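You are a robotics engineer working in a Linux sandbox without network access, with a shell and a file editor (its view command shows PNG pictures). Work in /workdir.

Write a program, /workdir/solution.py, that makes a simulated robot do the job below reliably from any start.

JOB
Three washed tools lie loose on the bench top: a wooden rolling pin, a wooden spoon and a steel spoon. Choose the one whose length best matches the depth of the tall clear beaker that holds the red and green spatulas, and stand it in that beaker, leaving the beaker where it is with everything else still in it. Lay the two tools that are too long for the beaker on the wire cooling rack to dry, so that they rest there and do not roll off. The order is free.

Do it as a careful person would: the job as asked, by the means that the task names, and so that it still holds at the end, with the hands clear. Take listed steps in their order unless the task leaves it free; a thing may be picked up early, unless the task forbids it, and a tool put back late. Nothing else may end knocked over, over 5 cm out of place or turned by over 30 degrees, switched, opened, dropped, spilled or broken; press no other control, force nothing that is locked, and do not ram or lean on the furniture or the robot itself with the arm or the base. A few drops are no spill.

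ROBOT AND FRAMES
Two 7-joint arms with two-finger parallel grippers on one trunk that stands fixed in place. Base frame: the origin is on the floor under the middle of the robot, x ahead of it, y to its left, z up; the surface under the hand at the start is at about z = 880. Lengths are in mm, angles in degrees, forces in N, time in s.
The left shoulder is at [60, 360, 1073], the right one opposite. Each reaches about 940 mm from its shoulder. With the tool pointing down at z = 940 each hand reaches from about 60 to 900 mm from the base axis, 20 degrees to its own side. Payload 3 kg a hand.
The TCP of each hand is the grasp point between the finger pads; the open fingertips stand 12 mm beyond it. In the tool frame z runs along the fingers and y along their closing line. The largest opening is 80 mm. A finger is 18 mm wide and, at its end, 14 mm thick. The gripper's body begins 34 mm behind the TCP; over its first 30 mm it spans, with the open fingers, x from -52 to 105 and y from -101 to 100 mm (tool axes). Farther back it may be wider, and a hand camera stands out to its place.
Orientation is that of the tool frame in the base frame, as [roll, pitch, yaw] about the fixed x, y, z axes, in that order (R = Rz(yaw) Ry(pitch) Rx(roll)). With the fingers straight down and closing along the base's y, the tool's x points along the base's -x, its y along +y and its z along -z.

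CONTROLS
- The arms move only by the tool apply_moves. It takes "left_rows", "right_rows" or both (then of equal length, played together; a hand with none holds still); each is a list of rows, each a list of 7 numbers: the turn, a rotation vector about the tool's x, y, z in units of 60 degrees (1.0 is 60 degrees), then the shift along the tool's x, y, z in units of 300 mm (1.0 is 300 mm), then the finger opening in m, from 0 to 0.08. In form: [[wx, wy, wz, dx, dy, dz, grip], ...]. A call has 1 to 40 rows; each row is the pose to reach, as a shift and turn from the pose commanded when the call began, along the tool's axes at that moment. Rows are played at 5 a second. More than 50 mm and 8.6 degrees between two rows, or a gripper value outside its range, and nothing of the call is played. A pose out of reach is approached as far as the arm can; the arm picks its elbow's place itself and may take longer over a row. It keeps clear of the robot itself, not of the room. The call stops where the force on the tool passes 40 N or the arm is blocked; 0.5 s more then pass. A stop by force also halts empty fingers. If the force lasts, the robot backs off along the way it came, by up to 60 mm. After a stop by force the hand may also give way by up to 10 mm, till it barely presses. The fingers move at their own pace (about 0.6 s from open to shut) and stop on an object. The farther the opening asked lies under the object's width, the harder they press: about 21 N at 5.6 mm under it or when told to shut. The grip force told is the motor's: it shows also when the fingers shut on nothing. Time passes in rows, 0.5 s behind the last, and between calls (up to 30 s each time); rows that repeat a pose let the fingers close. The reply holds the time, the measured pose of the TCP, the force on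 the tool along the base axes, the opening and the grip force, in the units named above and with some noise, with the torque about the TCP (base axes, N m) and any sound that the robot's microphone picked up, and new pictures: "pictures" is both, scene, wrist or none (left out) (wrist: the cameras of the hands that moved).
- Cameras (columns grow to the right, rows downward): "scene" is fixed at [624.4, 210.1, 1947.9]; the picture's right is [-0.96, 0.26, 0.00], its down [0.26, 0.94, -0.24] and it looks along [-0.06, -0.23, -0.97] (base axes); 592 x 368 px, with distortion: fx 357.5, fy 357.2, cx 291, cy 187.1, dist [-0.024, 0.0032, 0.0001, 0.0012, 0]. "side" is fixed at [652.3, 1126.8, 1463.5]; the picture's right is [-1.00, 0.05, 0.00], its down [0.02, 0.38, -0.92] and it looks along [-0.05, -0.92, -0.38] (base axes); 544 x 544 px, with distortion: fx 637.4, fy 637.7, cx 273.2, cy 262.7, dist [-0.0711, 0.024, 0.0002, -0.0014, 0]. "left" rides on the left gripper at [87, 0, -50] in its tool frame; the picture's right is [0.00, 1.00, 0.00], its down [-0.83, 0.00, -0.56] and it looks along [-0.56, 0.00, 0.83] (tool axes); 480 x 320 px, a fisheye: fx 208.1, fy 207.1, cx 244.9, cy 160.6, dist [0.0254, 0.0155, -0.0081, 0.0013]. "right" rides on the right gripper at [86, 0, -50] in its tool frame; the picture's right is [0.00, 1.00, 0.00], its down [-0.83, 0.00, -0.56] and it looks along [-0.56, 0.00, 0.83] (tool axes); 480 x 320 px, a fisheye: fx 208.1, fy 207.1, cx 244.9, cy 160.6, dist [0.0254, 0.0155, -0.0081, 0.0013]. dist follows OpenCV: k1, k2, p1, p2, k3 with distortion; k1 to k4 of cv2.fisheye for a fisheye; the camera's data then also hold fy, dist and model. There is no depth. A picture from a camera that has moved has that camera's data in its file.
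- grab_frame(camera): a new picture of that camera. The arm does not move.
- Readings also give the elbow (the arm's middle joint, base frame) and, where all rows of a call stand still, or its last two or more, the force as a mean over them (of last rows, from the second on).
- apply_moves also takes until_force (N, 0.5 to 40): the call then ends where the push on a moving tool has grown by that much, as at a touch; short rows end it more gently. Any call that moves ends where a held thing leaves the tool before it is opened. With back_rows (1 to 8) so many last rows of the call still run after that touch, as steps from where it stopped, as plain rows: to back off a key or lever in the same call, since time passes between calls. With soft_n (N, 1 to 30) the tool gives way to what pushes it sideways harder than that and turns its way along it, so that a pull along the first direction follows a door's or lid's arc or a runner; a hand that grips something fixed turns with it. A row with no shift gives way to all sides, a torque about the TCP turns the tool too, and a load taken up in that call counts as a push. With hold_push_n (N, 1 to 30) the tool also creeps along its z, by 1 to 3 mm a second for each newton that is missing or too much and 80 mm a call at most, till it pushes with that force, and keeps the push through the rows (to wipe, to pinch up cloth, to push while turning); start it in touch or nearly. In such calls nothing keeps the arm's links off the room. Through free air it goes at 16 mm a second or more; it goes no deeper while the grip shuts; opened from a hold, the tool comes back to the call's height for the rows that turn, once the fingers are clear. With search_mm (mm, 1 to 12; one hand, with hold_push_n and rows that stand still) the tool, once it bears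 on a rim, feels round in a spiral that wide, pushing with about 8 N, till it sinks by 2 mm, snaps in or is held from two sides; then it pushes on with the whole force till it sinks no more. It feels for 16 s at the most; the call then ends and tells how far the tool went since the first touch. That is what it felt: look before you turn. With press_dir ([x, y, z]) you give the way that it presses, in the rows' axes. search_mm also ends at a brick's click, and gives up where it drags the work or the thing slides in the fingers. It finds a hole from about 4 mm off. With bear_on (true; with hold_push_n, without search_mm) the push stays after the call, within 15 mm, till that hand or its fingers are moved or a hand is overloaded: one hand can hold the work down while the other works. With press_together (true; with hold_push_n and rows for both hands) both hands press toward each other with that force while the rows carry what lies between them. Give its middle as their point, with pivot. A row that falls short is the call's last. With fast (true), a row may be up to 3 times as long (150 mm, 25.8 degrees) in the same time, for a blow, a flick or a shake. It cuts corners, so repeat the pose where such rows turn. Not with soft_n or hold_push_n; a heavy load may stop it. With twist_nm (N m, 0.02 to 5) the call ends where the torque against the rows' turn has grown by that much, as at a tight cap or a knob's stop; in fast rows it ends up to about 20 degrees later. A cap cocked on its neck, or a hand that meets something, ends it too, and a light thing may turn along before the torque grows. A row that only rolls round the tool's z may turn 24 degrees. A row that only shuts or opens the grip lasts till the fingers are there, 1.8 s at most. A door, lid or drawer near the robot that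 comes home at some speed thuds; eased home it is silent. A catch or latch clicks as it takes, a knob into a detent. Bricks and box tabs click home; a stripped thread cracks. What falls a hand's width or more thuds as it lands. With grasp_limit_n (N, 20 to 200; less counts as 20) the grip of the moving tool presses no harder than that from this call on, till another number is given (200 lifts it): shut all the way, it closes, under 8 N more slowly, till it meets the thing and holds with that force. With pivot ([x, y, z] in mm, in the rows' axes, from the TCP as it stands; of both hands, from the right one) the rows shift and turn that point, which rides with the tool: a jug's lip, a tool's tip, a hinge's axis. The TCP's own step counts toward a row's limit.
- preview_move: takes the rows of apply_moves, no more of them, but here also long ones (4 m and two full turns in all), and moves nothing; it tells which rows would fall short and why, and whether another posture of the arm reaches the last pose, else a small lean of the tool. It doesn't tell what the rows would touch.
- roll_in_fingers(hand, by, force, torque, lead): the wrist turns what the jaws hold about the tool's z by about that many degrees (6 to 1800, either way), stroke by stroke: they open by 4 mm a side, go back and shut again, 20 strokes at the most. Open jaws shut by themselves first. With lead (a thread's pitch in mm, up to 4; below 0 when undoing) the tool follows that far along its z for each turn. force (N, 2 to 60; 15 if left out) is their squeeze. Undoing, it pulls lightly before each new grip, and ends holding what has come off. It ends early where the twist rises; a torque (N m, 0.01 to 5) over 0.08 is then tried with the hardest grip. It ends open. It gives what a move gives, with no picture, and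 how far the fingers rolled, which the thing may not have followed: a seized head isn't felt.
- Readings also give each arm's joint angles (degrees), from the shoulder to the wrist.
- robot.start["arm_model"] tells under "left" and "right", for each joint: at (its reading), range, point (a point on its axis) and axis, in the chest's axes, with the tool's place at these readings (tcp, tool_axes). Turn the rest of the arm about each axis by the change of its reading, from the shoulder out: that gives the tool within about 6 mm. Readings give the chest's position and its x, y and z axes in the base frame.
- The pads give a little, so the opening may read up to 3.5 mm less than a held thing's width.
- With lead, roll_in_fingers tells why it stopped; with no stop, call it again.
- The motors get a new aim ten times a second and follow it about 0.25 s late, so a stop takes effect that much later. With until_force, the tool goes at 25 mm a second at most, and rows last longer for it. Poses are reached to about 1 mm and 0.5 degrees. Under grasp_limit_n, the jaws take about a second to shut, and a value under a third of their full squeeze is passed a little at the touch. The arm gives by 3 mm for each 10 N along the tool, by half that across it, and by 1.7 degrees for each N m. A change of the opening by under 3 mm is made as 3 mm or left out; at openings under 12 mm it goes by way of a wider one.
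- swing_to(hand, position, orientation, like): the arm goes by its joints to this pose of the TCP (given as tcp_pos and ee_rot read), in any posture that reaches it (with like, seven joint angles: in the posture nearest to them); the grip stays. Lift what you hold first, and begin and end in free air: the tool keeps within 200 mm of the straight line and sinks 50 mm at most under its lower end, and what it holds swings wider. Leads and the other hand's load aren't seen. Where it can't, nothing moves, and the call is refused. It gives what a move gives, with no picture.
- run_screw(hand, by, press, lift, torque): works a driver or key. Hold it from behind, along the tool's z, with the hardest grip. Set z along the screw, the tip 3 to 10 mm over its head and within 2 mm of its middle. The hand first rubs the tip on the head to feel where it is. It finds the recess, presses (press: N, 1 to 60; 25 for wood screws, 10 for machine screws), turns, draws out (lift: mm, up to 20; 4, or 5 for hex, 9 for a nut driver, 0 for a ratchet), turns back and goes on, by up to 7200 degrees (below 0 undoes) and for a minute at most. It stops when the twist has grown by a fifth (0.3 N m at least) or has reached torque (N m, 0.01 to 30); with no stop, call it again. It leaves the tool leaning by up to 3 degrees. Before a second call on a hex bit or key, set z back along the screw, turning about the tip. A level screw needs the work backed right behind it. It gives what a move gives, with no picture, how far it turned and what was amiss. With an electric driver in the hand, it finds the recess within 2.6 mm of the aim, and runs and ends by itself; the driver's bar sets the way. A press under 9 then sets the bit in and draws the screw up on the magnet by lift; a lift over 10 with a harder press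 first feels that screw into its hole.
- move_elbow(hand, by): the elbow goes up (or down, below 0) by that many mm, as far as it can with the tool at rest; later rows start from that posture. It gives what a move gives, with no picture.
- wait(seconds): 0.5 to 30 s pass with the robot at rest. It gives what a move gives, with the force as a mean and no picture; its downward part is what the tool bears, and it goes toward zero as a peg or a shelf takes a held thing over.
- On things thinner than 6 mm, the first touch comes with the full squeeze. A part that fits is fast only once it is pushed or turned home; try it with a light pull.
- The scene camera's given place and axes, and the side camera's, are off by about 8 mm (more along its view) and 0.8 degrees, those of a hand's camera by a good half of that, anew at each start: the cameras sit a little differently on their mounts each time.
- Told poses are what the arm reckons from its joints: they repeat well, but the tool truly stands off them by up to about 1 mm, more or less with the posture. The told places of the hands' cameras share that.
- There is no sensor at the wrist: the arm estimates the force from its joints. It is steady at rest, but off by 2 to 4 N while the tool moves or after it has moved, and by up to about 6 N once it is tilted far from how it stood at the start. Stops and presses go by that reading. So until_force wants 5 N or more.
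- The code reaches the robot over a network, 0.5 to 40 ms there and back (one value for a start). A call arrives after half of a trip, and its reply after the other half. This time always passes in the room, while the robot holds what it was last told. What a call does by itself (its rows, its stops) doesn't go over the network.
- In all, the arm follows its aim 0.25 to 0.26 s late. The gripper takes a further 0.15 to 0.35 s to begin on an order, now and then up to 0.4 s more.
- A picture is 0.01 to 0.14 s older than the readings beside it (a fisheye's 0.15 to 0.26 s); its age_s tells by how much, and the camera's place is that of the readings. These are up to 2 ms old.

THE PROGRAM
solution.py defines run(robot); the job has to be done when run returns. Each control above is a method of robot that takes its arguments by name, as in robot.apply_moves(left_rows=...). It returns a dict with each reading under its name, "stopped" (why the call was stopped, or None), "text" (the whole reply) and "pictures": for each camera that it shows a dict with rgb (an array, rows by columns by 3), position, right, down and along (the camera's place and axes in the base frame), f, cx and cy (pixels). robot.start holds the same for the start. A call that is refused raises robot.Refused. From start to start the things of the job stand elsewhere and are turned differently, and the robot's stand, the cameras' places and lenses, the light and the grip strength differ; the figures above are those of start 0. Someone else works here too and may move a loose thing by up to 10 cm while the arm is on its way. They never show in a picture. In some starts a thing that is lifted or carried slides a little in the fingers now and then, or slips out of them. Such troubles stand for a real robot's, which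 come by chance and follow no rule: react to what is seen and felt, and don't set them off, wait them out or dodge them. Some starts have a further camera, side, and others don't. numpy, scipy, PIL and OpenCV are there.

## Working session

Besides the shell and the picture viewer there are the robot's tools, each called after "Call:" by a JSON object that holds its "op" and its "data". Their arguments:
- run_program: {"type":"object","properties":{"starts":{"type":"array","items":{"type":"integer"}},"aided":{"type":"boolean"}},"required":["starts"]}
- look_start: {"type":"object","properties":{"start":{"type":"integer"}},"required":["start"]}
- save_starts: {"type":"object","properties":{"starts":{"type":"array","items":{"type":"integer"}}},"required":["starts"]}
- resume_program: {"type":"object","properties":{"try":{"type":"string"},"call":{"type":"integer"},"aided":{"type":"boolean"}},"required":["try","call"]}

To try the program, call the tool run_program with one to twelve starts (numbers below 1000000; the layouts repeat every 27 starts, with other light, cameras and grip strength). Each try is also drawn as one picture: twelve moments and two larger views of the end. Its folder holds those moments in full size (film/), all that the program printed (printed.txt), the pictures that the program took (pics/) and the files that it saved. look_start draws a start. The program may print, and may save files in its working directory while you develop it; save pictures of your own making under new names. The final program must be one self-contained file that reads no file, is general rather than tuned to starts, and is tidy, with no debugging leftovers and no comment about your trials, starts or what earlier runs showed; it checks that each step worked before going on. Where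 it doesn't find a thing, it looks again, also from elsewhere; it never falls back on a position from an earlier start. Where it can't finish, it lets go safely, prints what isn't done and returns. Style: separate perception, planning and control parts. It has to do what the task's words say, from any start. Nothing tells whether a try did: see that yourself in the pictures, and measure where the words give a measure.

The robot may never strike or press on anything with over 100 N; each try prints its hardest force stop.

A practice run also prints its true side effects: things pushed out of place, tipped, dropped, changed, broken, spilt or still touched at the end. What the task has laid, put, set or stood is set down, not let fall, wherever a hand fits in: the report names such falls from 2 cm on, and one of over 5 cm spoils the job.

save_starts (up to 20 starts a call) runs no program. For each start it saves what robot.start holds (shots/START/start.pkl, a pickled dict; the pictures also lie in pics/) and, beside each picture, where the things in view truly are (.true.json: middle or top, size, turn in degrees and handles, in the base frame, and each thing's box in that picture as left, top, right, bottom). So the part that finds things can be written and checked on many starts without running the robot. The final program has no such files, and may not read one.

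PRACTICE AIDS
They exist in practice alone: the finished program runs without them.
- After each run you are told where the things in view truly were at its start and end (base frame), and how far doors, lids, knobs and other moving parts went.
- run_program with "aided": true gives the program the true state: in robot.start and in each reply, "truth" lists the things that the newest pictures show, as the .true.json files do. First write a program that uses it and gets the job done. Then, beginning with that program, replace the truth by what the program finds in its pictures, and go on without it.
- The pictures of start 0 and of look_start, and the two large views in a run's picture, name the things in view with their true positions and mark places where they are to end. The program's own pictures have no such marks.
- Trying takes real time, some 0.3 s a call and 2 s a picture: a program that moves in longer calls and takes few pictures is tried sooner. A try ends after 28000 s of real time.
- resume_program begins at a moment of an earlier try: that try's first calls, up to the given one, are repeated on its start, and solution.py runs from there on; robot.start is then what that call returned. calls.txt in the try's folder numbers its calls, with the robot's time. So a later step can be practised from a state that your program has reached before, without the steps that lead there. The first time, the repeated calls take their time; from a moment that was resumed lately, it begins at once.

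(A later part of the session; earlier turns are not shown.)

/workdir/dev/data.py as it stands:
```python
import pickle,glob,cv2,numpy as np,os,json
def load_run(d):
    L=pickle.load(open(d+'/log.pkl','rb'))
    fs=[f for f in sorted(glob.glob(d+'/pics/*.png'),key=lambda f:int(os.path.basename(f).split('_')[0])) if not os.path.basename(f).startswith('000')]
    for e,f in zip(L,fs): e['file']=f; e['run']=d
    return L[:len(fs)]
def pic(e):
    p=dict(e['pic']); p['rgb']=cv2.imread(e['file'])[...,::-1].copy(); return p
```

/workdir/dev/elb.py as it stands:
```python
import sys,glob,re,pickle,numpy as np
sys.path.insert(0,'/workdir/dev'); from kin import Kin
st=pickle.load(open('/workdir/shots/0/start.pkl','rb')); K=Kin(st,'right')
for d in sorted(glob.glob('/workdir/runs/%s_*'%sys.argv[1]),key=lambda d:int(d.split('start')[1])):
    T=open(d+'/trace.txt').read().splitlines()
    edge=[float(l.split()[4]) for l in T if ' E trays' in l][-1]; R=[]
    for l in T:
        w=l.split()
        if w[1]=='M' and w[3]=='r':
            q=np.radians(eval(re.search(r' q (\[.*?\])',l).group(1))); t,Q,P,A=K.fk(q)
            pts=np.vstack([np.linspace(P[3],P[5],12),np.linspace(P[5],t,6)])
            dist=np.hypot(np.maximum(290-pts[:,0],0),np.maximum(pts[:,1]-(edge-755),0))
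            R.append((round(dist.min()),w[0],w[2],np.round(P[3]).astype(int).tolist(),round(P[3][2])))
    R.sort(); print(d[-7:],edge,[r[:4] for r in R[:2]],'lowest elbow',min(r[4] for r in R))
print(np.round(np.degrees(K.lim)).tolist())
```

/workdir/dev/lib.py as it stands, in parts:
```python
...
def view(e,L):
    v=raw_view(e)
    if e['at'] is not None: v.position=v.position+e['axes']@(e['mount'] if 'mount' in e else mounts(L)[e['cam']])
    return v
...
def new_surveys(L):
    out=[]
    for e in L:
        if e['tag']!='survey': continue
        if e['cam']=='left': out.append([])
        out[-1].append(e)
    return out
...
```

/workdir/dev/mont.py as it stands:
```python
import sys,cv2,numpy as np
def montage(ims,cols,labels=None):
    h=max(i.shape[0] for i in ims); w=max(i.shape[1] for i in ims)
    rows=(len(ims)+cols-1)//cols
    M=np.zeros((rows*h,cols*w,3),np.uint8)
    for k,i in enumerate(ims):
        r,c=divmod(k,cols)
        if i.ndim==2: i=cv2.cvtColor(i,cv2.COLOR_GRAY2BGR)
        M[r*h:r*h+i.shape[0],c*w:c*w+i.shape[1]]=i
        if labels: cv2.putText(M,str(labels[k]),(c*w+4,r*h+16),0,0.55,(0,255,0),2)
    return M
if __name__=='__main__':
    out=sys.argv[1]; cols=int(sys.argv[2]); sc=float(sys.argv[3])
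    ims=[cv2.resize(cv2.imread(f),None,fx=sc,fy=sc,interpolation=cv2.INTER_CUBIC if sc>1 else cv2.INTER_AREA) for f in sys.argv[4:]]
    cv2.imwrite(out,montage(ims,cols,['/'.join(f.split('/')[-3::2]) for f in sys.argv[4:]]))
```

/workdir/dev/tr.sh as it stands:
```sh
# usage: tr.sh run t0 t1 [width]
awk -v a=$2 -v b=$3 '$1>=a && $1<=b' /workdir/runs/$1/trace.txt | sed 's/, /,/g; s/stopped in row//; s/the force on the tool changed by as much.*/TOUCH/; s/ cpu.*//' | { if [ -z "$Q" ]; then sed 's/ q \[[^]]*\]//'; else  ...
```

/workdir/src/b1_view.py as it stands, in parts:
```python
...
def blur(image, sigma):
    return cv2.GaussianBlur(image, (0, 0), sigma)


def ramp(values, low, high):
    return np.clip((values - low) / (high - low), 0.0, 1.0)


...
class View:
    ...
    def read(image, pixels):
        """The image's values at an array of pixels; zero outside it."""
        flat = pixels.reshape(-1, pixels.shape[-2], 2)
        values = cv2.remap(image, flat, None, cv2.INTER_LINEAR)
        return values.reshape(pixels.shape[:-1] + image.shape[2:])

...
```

Call:
{"op": "run_program", "data": {"starts": [2,4,6,20,9,10,11,12], "aided": true}}

```text
start 2: the program ran to its end; ended at 381 s after 251 calls; force stops 0; side effects: none; picture: runs/015_start2/film.png
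truly, at the start (base frame, mm): spoon middle [395.0, -13.0, 889.0], turned 14.0 degrees; beaker top [890.0, 303.0, 884.0], turned -90.0 degrees; rolling pin middle [455.0, -303.0, 908.0], turned -90.0 degrees; rack top [759.0, -143.0, 898.0], turned 107.0 degrees; wooden spoon middle [284.0, -257.0, 888.0], turned -129.0 degrees; raw croissant middle [476.0, 214.0, 907.0]; cooling rack middle [759.0, -143.0, 889.0], turned 107.0 degrees; raw croissant middle [686.0, 198.0, 908.0]; raw croissant middle [573.0, 321.0, 908.0]; mouldy bun middle [924.0, -451.0, 898.0]; raw croissant middle [410.0, 344.0, 909.0]; large baking tray middle [487.0, 339.0, 893.0], turned 1.0 degrees; stiff baking liner middle [487.0, 339.0, 882.0], turned 1.0 degrees
truly, at the end (base frame, mm): spoon middle [868.0, 284.0, 977.0], turned 41.0 degrees; beaker top [890.0, 303.0, 884.0], turned -90.0 degrees; rolling pin middle [765.0, -136.0, 926.0], turned -73.0 degrees; rack top [759.0, -143.0, 898.0], turned 107.0 degrees; wooden spoon middle [675.0, -165.0, 906.0], turned -73.0 degrees; cooling rack middle [759.0, -143.0, 889.0], turned 107.0 degrees; raw croissant middle [573.0, 321.0, 908.0]; raw croissant middle [503.0, 460.0, 907.0]; raw croissant middle [476.0, 214.0, 907.0]; large baking tray middle [487.0, 339.0, 893.0], turned 1.0 degrees; raw croissant middle [410.0, 344.0, 909.0]; stiff baking liner middle [487.0, 339.0, 882.0], turned 1.0 degrees; raw croissant middle [665.0, 464.0, 911.0]; raw croissant middle [686.0, 198.0, 908.0]; spatula middle [866.0, 334.0, 1008.0], turned -59.0 degrees
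truly, parts that move: oven temperature dial turns from 0 (shut) to 260 (open) degrees: 0 at the start, 0 to 0 on the way, 0 at the end
Setback: the steel spoon is not where it seemed to be
Setback: 217.5 hand_over the held thing left the tool
solution.py:1661: UserWarning: Gimbal lock detected. Setting third angle to zero since it is not possible to uniquely determine all angles.
  right.swing(giver, GIVING_POSTURE)
time 381.0

start 4: the program ran to its end; ended at 237 s after 182 calls; force stops 0; side effects: none; picture: runs/015_start4/film.png
truly, at the start (base frame, mm): spoon middle [488.0, -36.0, 889.0], turned 112.0 degrees; beaker top [890.0, 353.0, 884.0], turned -90.0 degrees; rolling pin middle [474.0, -389.0, 908.0], turned -13.0 degrees; rack top [790.0, -70.0, 898.0], turned -90.0 degrees; wooden spoon middle [309.0, -11.0, 888.0], turned 112.0 degrees; raw croissant middle [476.0, 264.0, 907.0]; raw croissant middle [686.0, 248.0, 908.0]; raw croissant middle [573.0, 371.0, 908.0]; large baking tray middle [487.0, 389.0, 893.0], turned 1.0 degrees; stiff baking liner middle [487.0, 389.0, 882.0], turned 1.0 degrees; raw croissant middle [410.0, 394.0, 909.0]; raw croissant middle [503.0, 510.0, 907.0]; spatula middle [866.0, 385.0, 1008.0], turned -60.0 degrees; raw croissant middle [665.0, 514.0, 911.0]; spatula middle [911.0, 320.0, 1008.0], turned 122.0 degrees; tool beaker middle [890.0, 353.0, 966.0], turned -90.0 degrees
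truly, at the end (base frame, mm): spoon middle [869.0, 333.0, 977.0], turned 41.0 degrees; beaker top [890.0, 353.0, 884.0], turned -90.0 degrees; rolling pin middle [802.0, -75.0, 926.0], turned 90.0 degrees; rack top [790.0, -70.0, 898.0], turned -90.0 degrees; wooden spoon middle [709.0, -75.0, 906.0], turned 90.0 degrees; cooling rack middle [790.0, -70.0, 889.0], turned -90.0 degrees; raw croissant middle [573.0, 371.0, 908.0]; raw croissant middle [503.0, 510.0, 907.0]; raw croissant middle [476.0, 264.0, 907.0]; large baking tray middle [487.0, 389.0, 893.0], turned 1.0 degrees; raw croissant middle [410.0, 394.0, 909.0]; stiff baking liner middle [487.0, 389.0, 882.0], turned 1.0 degrees; raw croissant middle [665.0, 514.0, 911.0]; raw croissant middle [686.0, 248.0, 908.0]; spatula middle [866.0, 384.0, 1008.0], turned -59.0 degrees
truly, parts that move: oven temperature dial turns from 0 (shut) to 260 (open) degrees: 0 at the start, 0 to 0 on the way, 0 at the end
solution.py:1661: UserWarning: Gimbal lock detected. Setting third angle to zero since it is not possible to uniquely determine all angles.
  right.swing(giver, GIVING_POSTURE)
time 237.4

start 6: the program ran to its end; ended at 249 s after 151 calls; force stops 0; side effects: none; picture: runs/015_start6/film.png
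truly, at the start (base frame, mm): spoon middle [562.0, -113.0, 889.0], turned -112.0 degrees; beaker top [890.0, 253.0, 884.0], turned -90.0 degrees; rolling pin middle [436.0, -392.0, 908.0], turned -18.0 degrees; rack top [790.0, -170.0, 898.0], turned -90.0 degrees; wooden spoon middle [297.0, -113.0, 888.0], turned -117.0 degrees; raw croissant middle [476.0, 164.0, 907.0]; raw croissant middle [686.0, 148.0, 908.0]; raw croissant middle [573.0, 271.0, 908.0]; large baking tray middle [486.0, 289.0, 893.0], turned 1.0 degrees; stiff baking liner middle [486.0, 289.0, 882.0], turned 1.0 degrees; raw croissant middle [410.0, 295.0, 909.0]; raw croissant middle [503.0, 410.0, 907.0]; spatula middle [866.0, 285.0, 1008.0], turned -60.0 degrees; raw croissant middle [664.0, 414.0, 911.0]; spatula middle [911.0, 220.0, 1008.0], turned 122.0 degrees; tool beaker middle [890.0, 253.0, 966.0], turned -90.0 degrees
truly, at the end (base frame, mm): spoon middle [878.0, 236.0, 979.0], turned 71.0 degrees; beaker top [890.0, 253.0, 884.0], turned -90.0 degrees; rolling pin middle [799.0, -170.0, 926.0], turned 90.0 degrees; rack top [790.0, -170.0, 898.0], turned -90.0 degrees; wooden spoon middle [703.0, -171.0, 906.0], turned -90.0 degrees; cooling rack middle [790.0, -170.0, 889.0], turned -90.0 degrees; raw croissant middle [573.0, 271.0, 908.0]; raw croissant middle [503.0, 410.0, 907.0]; raw croissant middle [476.0, 164.0, 907.0]; large baking tray middle [486.0, 289.0, 893.0], turned 1.0 degrees; raw croissant middle [410.0, 295.0, 909.0]; stiff baking liner middle [486.0, 289.0, 882.0], turned 1.0 degrees; raw croissant middle [664.0, 414.0, 911.0]; raw croissant middle [686.0, 148.0, 908.0]; spatula middle [866.0, 285.0, 1008.0], turned -60.0 degrees
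truly, parts that move: oven temperature dial turns from 0 (shut) to 260 (open) degrees: 0 at the start, 0 to 0 on the way, 0 at the end
solution.py:1661: UserWarning: Gimbal lock detected. Setting third angle to zero since it is not possible to uniquely determine all angles.
  right.swing(giver, GIVING_POSTURE)
time 248.9

start 20: the program ran to its end; ended at 228 s after 153 calls; force stops 0; side effects: none; picture: runs/015_start20/film.png
truly, at the start (base frame, mm): spoon middle [450.0, 155.0, 889.0], turned -90.0 degrees; beaker top [890.0, 453.0, 884.0], turned -90.0 degrees; rolling pin middle [595.0, -242.0, 908.0], turned -178.0 degrees; rack top [723.0, -20.0, 898.0], turned 176.0 degrees; wooden spoon middle [291.0, -41.0, 888.0], turned -124.0 degrees; raw croissant middle [476.0, 364.0, 907.0]; raw croissant middle [686.0, 348.0, 908.0]; cooling rack middle [723.0, -20.0, 889.0], turned 176.0 degrees; raw croissant middle [573.0, 471.0, 908.0]; large baking tray middle [487.0, 489.0, 893.0], turned 1.0 degrees; stiff baking liner middle [487.0, 489.0, 882.0], turned 1.0 degrees; raw croissant middle [410.0, 494.0, 909.0]; spatula middle [866.0, 485.0, 1008.0], turned -60.0 degrees; mouldy bun middle [924.0, -301.0, 898.0]; spatula middle [911.0, 420.0, 1008.0], turned 122.0 degrees; raw croissant middle [503.0, 610.0, 907.0]
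truly, at the end (base frame, mm): spoon middle [867.0, 454.0, 975.0], turned -35.0 degrees; beaker top [890.0, 453.0, 884.0], turned -90.0 degrees; rolling pin middle [725.0, -8.0, 926.0], turned 176.0 degrees; rack top [723.0, -20.0, 898.0], turned 176.0 degrees; wooden spoon middle [717.0, -98.0, 906.0], turned 175.0 degrees; cooling rack middle [723.0, -20.0, 889.0], turned 176.0 degrees; raw croissant middle [573.0, 471.0, 908.0]; raw croissant middle [476.0, 364.0, 907.0]; raw croissant middle [503.0, 610.0, 907.0]; large baking tray middle [487.0, 489.0, 893.0], turned 1.0 degrees; raw croissant middle [410.0, 494.0, 909.0]; stiff baking liner middle [487.0, 489.0, 882.0], turned 1.0 degrees; raw croissant middle [665.0, 614.0, 911.0]; raw croissant middle [686.0, 348.0, 908.0]; spatula middle [866.0, 485.0, 1008.0], turned -60.0 degrees
truly, parts that move: oven temperature dial turns from 0 (shut) to 260 (open) degrees: 0 at the start, 0 to 0 on the way, 0 at the end
solution.py:1661: UserWarning: Gimbal lock detected. Setting third angle to zero since it is not possible to uniquely determine all angles.
  right.swing(giver, GIVING_POSTURE)
time 227.8

start 9: the program ran to its end; ended at 2367 s after 1114 calls; force stops 0; side effects: none; picture: runs/015_start9/film.png
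truly, at the start (base frame, mm): spoon middle [574.0, -130.0, 889.0], turned -166.0 degrees; beaker top [940.0, 203.0, 884.0], turned -90.0 degrees; rolling pin middle [543.0, -559.0, 908.0], turned -174.0 degrees; rack top [840.0, -220.0, 898.0], turned -90.0 degrees; wooden spoon middle [404.0, -159.0, 888.0], turned 80.0 degrees; raw croissant middle [736.0, 98.0, 908.0]; raw croissant middle [526.0, 114.0, 907.0]; raw croissant middle [623.0, 221.0, 908.0]; large baking tray middle [537.0, 239.0, 893.0], turned 1.0 degrees; stiff baking liner middle [537.0, 239.0, 882.0], turned 1.0 degrees; raw croissant middle [460.0, 244.0, 909.0]; spatula middle [916.0, 235.0, 1008.0], turned -60.0 degrees; raw croissant middle [553.0, 360.0, 907.0]; raw croissant middle [715.0, 364.0, 911.0]; spatula middle [961.0, 170.0, 1008.0], turned 122.0 degrees; tool beaker middle [940.0, 203.0, 966.0], turned -90.0 degrees
truly, at the end (base frame, mm): spoon middle [651.0, -30.0, 901.0], turned -44.0 degrees; beaker top [940.0, 203.0, 884.0], turned -90.0 degrees; rolling pin middle [849.0, -219.0, 926.0], turned -90.0 degrees; rack top [840.0, -220.0, 898.0], turned -90.0 degrees; wooden spoon middle [751.0, -219.0, 906.0], turned 90.0 degrees; raw croissant middle [623.0, 221.0, 908.0]; raw croissant middle [460.0, 244.0, 909.0]; raw croissant middle [526.0, 114.0, 907.0]; large baking tray middle [537.0, 239.0, 893.0], turned 1.0 degrees; raw croissant middle [553.0, 360.0, 907.0]; stiff baking liner middle [537.0, 239.0, 882.0], turned 1.0 degrees; raw croissant middle [715.0, 364.0, 911.0]; raw croissant middle [736.0, 98.0, 908.0]
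truly, parts that move: oven temperature dial turns from 0 (shut) to 260 (open) degrees: 0 at the start, 0 to 0 on the way, 0 at the end
solution.py:1661: UserWarning: Gimbal lock detected. Setting third angle to zero since it is not possible to uniquely determine all angles.
  right.swing(giver, GIVING_POSTURE)
Setback: 81.1 stand_in_beaker the held thing left the tool
Setback: no grasp on the steel spoon is in reach
Setback: no grasp on the steel spoon is in reach
Setback: 465.4 carry the held thing left the tool
Setback: 555.4 carry the held thing left the tool
Setback: no grasp on the steel spoon is in reach
Setback: no grasp on the steel spoon is in reach
Setback: no grasp on the steel spoon is in reach
Setback: no grasp on the steel spoon is in reach
Setback: the steel spoon is not where it seemed to be
Setback: no grasp on the steel spoon is in reach
Setback: no grasp on the steel spoon is in reach
Setback: no grasp on the steel spoon is in reach
Setback: no grasp on the steel spoon is in reach
Setback: the steel spoon does not keep still
Setback: no grasp on the steel spoon is in reach
Setback: no grasp on the steel spoon is in reach
Setback: no grasp on the steel spoon is in reach
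Setback: no grasp on the steel spoon is in reach
Setback: no grasp on the steel spoon is in reach
Setback: no grasp on the steel spoon is in reach
Setback: no grasp on the steel spoon is in reach
Setback: no grasp on the steel spoon is in reach
Setback: no grasp on the steel spoon is in reach
Setback: no grasp on the steel spoon is in reach
Setback: no grasp on the steel spoon is in reach
Setback: no grasp on the steel spoon is in reach
Setback: no grasp on the steel spoon is in reach
Not done: the steel spoon is not known to be in its place.
time 2366.6

start 10: the program ran to its end; ended at 264 s after 168 calls; force stops 0; side effects: none; picture: runs/015_start10/film.png
truly, at the start (base frame, mm): spoon middle [400.0, -50.0, 889.0], turned 161.0 degrees; beaker top [890.0, 253.0, 884.0], turned -90.0 degrees; rolling pin middle [455.0, -353.0, 908.0], turned -90.0 degrees; rack top [758.0, -204.0, 898.0], turned 161.0 degrees; wooden spoon middle [235.0, -178.0, 888.0], turned -84.0 degrees; raw croissant middle [476.0, 164.0, 907.0]; raw croissant middle [410.0, 294.0, 909.0]; large baking tray middle [487.0, 289.0, 893.0], turned 1.0 degrees; stiff baking liner middle [487.0, 289.0, 882.0], turned 1.0 degrees; raw croissant middle [573.0, 271.0, 908.0]; raw croissant middle [686.0, 148.0, 908.0]; cooling rack middle [758.0, -204.0, 889.0], turned 161.0 degrees; raw croissant middle [292.0, 438.0, 908.0]
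truly, at the end (base frame, mm): spoon middle [867.0, 249.0, 975.0], turned -18.0 degrees; beaker top [890.0, 253.0, 884.0], turned -90.0 degrees; rolling pin middle [763.0, -193.0, 926.0], turned 161.0 degrees; rack top [758.0, -204.0, 898.0], turned 161.0 degrees; wooden spoon middle [728.0, -273.0, 906.0], turned 161.0 degrees; cooling rack middle [758.0, -204.0, 889.0], turned 161.0 degrees; raw croissant middle [573.0, 271.0, 908.0]; raw croissant middle [476.0, 164.0, 907.0]; raw croissant middle [503.0, 410.0, 907.0]; large baking tray middle [487.0, 289.0, 893.0], turned 1.0 degrees; raw croissant middle [410.0, 294.0, 909.0]; stiff baking liner middle [487.0, 289.0, 882.0], turned 1.0 degrees; raw croissant middle [665.0, 414.0, 911.0]; raw croissant middle [686.0, 148.0, 908.0]; spatula middle [866.0, 285.0, 1008.0], turned -60.0 degrees
truly, parts that move: oven temperature dial turns from 0 (shut) to 260 (open) degrees: 0 at the start, 0 to 0 on the way, 0 at the end
Setback: the steel spoon is not where it seemed to be
solution.py:1661: UserWarning: Gimbal lock detected. Setting third angle to zero since it is not possible to uniquely determine all angles.
  right.swing(giver, GIVING_POSTURE)
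time 264.1

start 11: the program ran to its end; ended at 261 s after 161 calls; force stops 0; side effects: none; picture: runs/015_start11/film.png
truly, at the start (base frame, mm): spoon middle [569.0, -182.0, 889.0], turned -94.0 degrees; beaker top [890.0, 303.0, 884.0], turned -90.0 degrees; rolling pin middle [485.0, -311.0, 908.0], turned 92.0 degrees; rack top [782.0, -164.0, 898.0], turned 95.0 degrees; wooden spoon middle [264.0, -257.0, 888.0], turned 68.0 degrees; raw croissant middle [476.0, 214.0, 907.0]; raw croissant middle [686.0, 198.0, 908.0]; raw croissant middle [573.0, 321.0, 908.0]; large baking tray middle [487.0, 339.0, 893.0], turned 1.0 degrees; stiff baking liner middle [487.0, 339.0, 882.0], turned 1.0 degrees; raw croissant middle [410.0, 344.0, 909.0]; spatula middle [866.0, 335.0, 1008.0], turned -60.0 degrees; spatula middle [911.0, 270.0, 1008.0], turned 122.0 degrees; tool beaker middle [890.0, 303.0, 966.0], turned -90.0 degrees; raw croissant middle [503.0, 460.0, 907.0]; cooling rack middle [782.0, -164.0, 889.0], turned 95.0 degrees
truly, at the end (base frame, mm): spoon middle [867.0, 285.0, 977.0], turned 33.0 degrees; beaker top [890.0, 303.0, 884.0], turned -90.0 degrees; rolling pin middle [783.0, -165.0, 926.0], turned 95.0 degrees; rack top [782.0, -164.0, 898.0], turned 95.0 degrees; wooden spoon middle [698.0, -170.0, 906.0], turned 97.0 degrees; cooling rack middle [782.0, -164.0, 889.0], turned 95.0 degrees; raw croissant middle [573.0, 321.0, 908.0]; raw croissant middle [503.0, 460.0, 907.0]; large baking tray middle [487.0, 339.0, 893.0], turned 1.0 degrees; raw croissant middle [476.0, 214.0, 907.0]; raw croissant middle [410.0, 344.0, 909.0]; stiff baking liner middle [487.0, 339.0, 882.0], turned 1.0 degrees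; raw croissant middle [665.0, 464.0, 911.0]; raw croissant middle [686.0, 198.0, 908.0]; spatula middle [866.0, 335.0, 1008.0], turned -60.0 degrees
truly, parts that move: oven temperature dial turns from 0 (shut) to 260 (open) degrees: 0 at the start, 0 to 0 on the way, 0 at the end
Setback: 110.1 hand_over the held thing left the tool
solution.py:1661: UserWarning: Gimbal lock detected. Setting third angle to zero since it is not possible to uniquely determine all angles.
  right.swing(giver, GIVING_POSTURE)
time 260.5

start 12: the program ran to its end; ended at 1066 s after 974 calls; force stops 0; side effects: none; picture: runs/015_start12/film.png
truly, at the start (base frame, mm): spoon middle [303.0, -86.0, 889.0], turned 68.0 degrees; beaker top [890.0, 353.0, 884.0], turned -90.0 degrees; rolling pin middle [407.0, -371.0, 908.0], turned 3.0 degrees; rack top [732.0, -61.0, 898.0], turned 156.0 degrees; wooden spoon middle [400.0, -13.0, 888.0], turned -90.0 degrees; raw croissant middle [686.0, 248.0, 908.0]; raw croissant middle [476.0, 264.0, 907.0]; raw croissant middle [573.0, 371.0, 908.0]; spatula middle [866.0, 385.0, 1008.0], turned -60.0 degrees; large baking tray middle [487.0, 389.0, 893.0], turned 1.0 degrees; stiff baking liner middle [487.0, 389.0, 882.0], turned 1.0 degrees; spatula middle [911.0, 320.0, 1008.0], turned 122.0 degrees; tool beaker middle [890.0, 353.0, 966.0], turned -90.0 degrees; raw croissant middle [410.0, 394.0, 909.0]; cooling rack middle [732.0, -61.0, 889.0], turned 156.0 degrees; bowl scraper middle [891.0, 352.0, 938.0], turned 32.0 degrees
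truly, at the end (base frame, mm): spoon middle [303.0, -86.0, 889.0], turned 68.0 degrees; beaker top [890.0, 353.0, 884.0], turned -90.0 degrees; rolling pin middle [738.0, -52.0, 926.0], turned -24.0 degrees; rack top [732.0, -61.0, 898.0], turned 156.0 degrees; wooden spoon middle [693.0, -126.0, 906.0], turned 156.0 degrees; raw croissant middle [573.0, 371.0, 908.0]; raw croissant middle [503.0, 510.0, 907.0]; raw croissant middle [476.0, 264.0, 907.0]; large baking tray middle [487.0, 389.0, 893.0], turned 1.0 degrees; raw croissant middle [410.0, 394.0, 909.0]; stiff baking liner middle [487.0, 389.0, 882.0], turned 1.0 degrees; raw croissant middle [665.0, 514.0, 911.0]; raw croissant middle [686.0, 248.0, 908.0]; spatula middle [866.0, 385.0, 1008.0], turned -60.0 degrees
truly, parts that move: oven temperature dial turns from 0 (shut) to 260 (open) degrees: 0 at the start, 0 to 0 on the way, 0 at the end
Setback: no grasp on the steel spoon is in reach
Setback: no grasp on the steel spoon is in reach
Setback: no grasp on the steel spoon is in reach
Setback: 227.3 carry the held thing left the tool
Setback: 283.6 carry the held thing left the tool
Setback: no grasp on the steel spoon is in reach
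Setback: no grasp on the steel spoon is in reach
Setback: no grasp on the steel spoon is in reach
Setback: no grasp on the steel spoon is in reach
Setback: no grasp on the steel spoon is in reach
Setback: no grasp on the steel spoon is in reach
Setback: no grasp on the steel spoon is in reach
Setback: no grasp on the steel spoon is in reach
Setback: no grasp on the steel spoon is in reach
Setback: no grasp on the steel spoon is in reach
Setback: no grasp on the steel spoon is in reach
Setback: no grasp on the steel spoon is in reach
Setback: no grasp on the steel spoon is in reach
Setback: no grasp on the steel spoon is in reach
Setback: no grasp on the steel spoon is in reach
Setback: no grasp on the steel spoon is in reach
Setback: no grasp on the steel spoon is in reach
Setback: no grasp on the steel spoon is in reach
Setback: no grasp on the steel spoon is in reach
Setback: no grasp on the steel spoon is in reach
Setback: no grasp on the steel spoon is in reach
Setback: no grasp on the steel spoon is in reach
Setback: no grasp on the steel spoon is in reach
Not done: the steel spoon is not known to be in its place.
time 1066.2
```

```bash
cd /workdir; python3 dev/rep.py 015 | cut -c1-300; python3 dev/elb.py 015 | cut -c1-120 | head -8; sh dev/tr.sh 015_start9 68 125 190 | grep -v 'survey\|withdraw\|look_into'; sh dev/tr.sh 015_start12 15 50 220 | grep -v ' L \| M ' | head -12
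```

```text
2 spot0.63 bk37.4/0.68[0.1,-1.1] bk36.4/0.62[-0.6,-1.0] T? ste~inf ste~inf ste~inf T? rol~6.2 Gr55.1 dn18 Gr5.9 dn15 Gr5.4 Gr10.8 dn15 Gr5.7 up0.59 Gl2.4 up0.94 new0.81 X17
4 spot0.68 bk32.9/0.71[0.4,0.2] bk35.1/0.57[1.1,-0.2] ste~42.9 ste~40.5 ste~5.7 Gr5.7 up0.63 Gl2.3 up0.94 low5 new0.37 Gr55.2 dn14 woo~6.6 Gr10.3 dn14 X12
6 spot0.62 bk36.6/0.69[-2.4,-2.1] bk36.0/0.58[-1.0,-1.8] T? Gr6.3 up0.52 Gl2.7 up0.93 new0.56 Gr55.3 dn14 T? T? Gr10.3 dn14 X2
9 spot0.56 bk34.4/0.64[1.2,-1.2] bk34.3/0.56[0.3,-1.5] T? Gr5.7 up0.58 Gl2.7 new0.01 new0.00 T? T? T? T? T? T? T? T? T? T? T? T? T? T? T? T? T? T? T? T? T? Gr55.1 dn17 T? T? T? T? T? T? T? Gr9.9 T? T? T? T? T? T? T? Gr9.9 T? T? T? T? T? T? T? Gr10.3 dn15 T? T? T? T? T? T? T? T? T? T? T? T? T? T? T? 
10 spot0.63 bk31.5/0.71[-0.5,-1.8] bk37.6/0.66[-0.4,-1.9] ste~inf ste~inf ste~inf Gr5.7 up0.54 Gl2.4 up0.95 new0.54 Gr55.0 dn27 Gr10.3 dn14 X0
11 spot0.65 bk37.5/0.69[-0.7,1.8] bk32.1/0.65[-1.0,1.3] Gr55.3 dn13 Gr6.0 Gr5.6 up0.55 Gl2.2 up0.93 new0.58 Gr9.7 dn14 X0
12 spot0.70 bk34.6/0.72[0.8,0.1] bk33.8/0.60[-0.9,-0.7] Gr55.2 dn15 woo~27.6 woo~10.4 Gr10.0 Gr10.0 Gr9.8 dn15 X263
20 spot0.69 bk35.4/0.69[0.8,-1.9] bk32.7/0.61[1.4,-1.6] Gr6.3 up0.57 Gl2.9 up0.94 new0.07 new0.65 Gr55.4 dn14 Gr10.3 dn14 X6
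_start2 117.0 [(247, '339.1', 'hand_over', [170, -366, 1381]), (279, '95.7', 'aim', [31, -377, 1398])] lowest elbow 1248
_start4 167.0 [(199, '146.0', 'pick', [109, -362, 1396]), (199, '147.5', 'pick', [109, -362, 1396])] lowest elbow 1201
_start6 68.0 [(247, '77.2', 'hand_over', [174, -379, 1379]), (294, '141.9', 'pick', [75, -360, 1399])] lowest elbow 1215
_start9 14.0 [(174, '330.8', 'inspect', [117, -381, 1394]), (177, '345.3', 'carry', [179, -415, 1372])] lowest elbow 119
start10 66.0 [(250, '108.5', 'hand_over', [168, -377, 1381]), (282, '167.2', 'aim', [35, -363, 1399])] lowest elbow 1271
start11 123.0 [(249, '168.0', 'hand_over', [164, -364, 1382]), (273, '44.9', 'aim', [64, -356, 1399])] lowest elbow 1239
start12 167.0 [(214, '140.6', 'inspect', [-59, -356, 1377]), (215, '142.8', 'aim', [-64, -356, 1375])] lowest elbow 1236
start20 266.0 [(169, '140.4', 'pick', [214, -334, 1360]), (170, '138.9', 'pick', [209, -334, 1362])] lowest elbow 1234
69.9 M hand_over l [478,-166,1271] 0 52 0 e [0,0,1] F [1,-3,0] w 44.1 
71.2 M hand_over l [537,-166,1195] 0 52 0 e [0,0,0] F [-1,-3,0] w 44.1 
71.2 L 13 l hand_over
71.2 E upright top [0.0,11.4,101.8] tip [0.0,1.0,-87.2] facing -1 s 0.58
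73.4 M hand_over l [580,-164,1163] 0 52 0 e [-1,0,0] F [-1,-2,0] w 44.1 
75.3 G l 0.0 w 2.7
77.1 G r 30.0 w 29.6
78.6 M hand_over r [580,-216,1080] 90 90 0 e [0,0,0] F [2,3,-3] w 29.6 
79.9 M hand_over r [580,-286,1140] 90 90 0 e [1,0,0] F [1,3,-5] w 29.6 
81.1 M stand_in_beaker l [825,123,1217] 34 42 0 e [-169,-198,-36] F [0,-2,0] w 0.0  4 (left hand): the held thing left the tool; the commanded pose is now the measured one
93.9 E newcomer False 0.01
95.5 E newcomer False 0.00
103.1 S r [335,-276,1260] [7,-45,6,129,5,99,11] w 80.2
105.8 E rack True [833,-221,880] yaw 90 p 0 s 0.34 err [1.1,-6.6,0.3]
105.8 E tools False rol [540,-562,880] yaw 7 p 0 s 0.81 err [2.9,2.7,0.5] | woo [399,-163,880] yaw 80 p 0 s 0.94 err [-5.1,3.9,-0.3] | ste [191,-345,880] yaw 276 p 0 s 0.50 err [283.5,-430.1
120.2 E rack True [833,-224,880] yaw 90 p 0 s 0.33 err [4.4,-7.2,-0.3]
120.2 E tools False rol [540,-562,880] yaw 7 p 0 s 0.81 err [2.9,2.7,0.5] | woo [399,-163,880] yaw 80 p 0 s 0.94 err [-5.1,3.9,-0.3] | ste [191,-345,880] yaw 276 p 0 s 0.50 err [283.5,-430.1
20.9 E rack True [727,-61,880] yaw 156 p 0 s 0.37 err [4.4,2.0,-0.2]
20.9 E tools True rol [401,-372,880] yaw 3 p 0 s 0.79 err [-6.5,-0.4,0.4] | woo [398,-13,880] yaw 270 p 0 s 0.92 err [0.5,-1.8,-0.3] | ste [301,-83,880] yaw 67 p 0 s 0.69 err [2.3,2.6,-0.7]
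20.9 X reachable_grasp r [304,-78,894] 247 0 0
20.9 X reachable_grasp r [304,-78,894] 247 0 0
42.8 E track ste moved 1.8 [303,-81,880] yaw 68 p 0 s 0.67 err [4.6,1.3,-0.2]
42.8 X reachable_grasp r [306,-76,894] 248 0 0
42.8 X reachable_grasp r [580,-23,1080] 90 90 0
42.8 X reachable_grasp r [305,-76,895] 248 -10 0
42.8 X reachable_grasp r [306,-76,895] 248 10 0
42.8 X reachable_grasp r [580,-23,1080] 90 80 0
42.8 X reachable_grasp r [580,-23,1080] 90 100 0
42.8 X reachable_grasp r [310,-66,896] 248 -20 0
```

```bash
cd /workdir && cat > /tmp/t5.py <<'EOF'
exec(open('/workdir/dev/lib.py').read())
def fresh(now,old):
    k=np.ones((3,3)); a=blur(now.light,0.6); b=blur(old.light,0.6)
    a=a-blur(np.clip(a-b,-0.1,0.1),25) 
    d=np.maximum(a-cv2.dilate(b,k),cv2.erode(b,k)-a)
    return blur(ramp(d,0.02,0.10),0.8)
ims=[]
for r,i,j in (('015_start9',0,1),('014_start5',1,2)):
    L=load_run('/workdir/runs/'+r); S=new_surveys(L)
    for k in (0,1,2):
        a,b=view(S[i][k],L),view(S[j][k],L)
        ims.append((b.rgb[...,::-1].astype(np.uint8),(255*fresh(b,a)).astype(np.uint8)))
cv2.imwrite('/tmp/m.png',montage([x[0] for x in ims[:3]]+[x[1] for x in ims[:3]]+[x[0] for x in ims[3:]]+[x[1] for x in ims[3:]],3))
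EOF
python3 /tmp/t5.py
```

```text
(no output)
```

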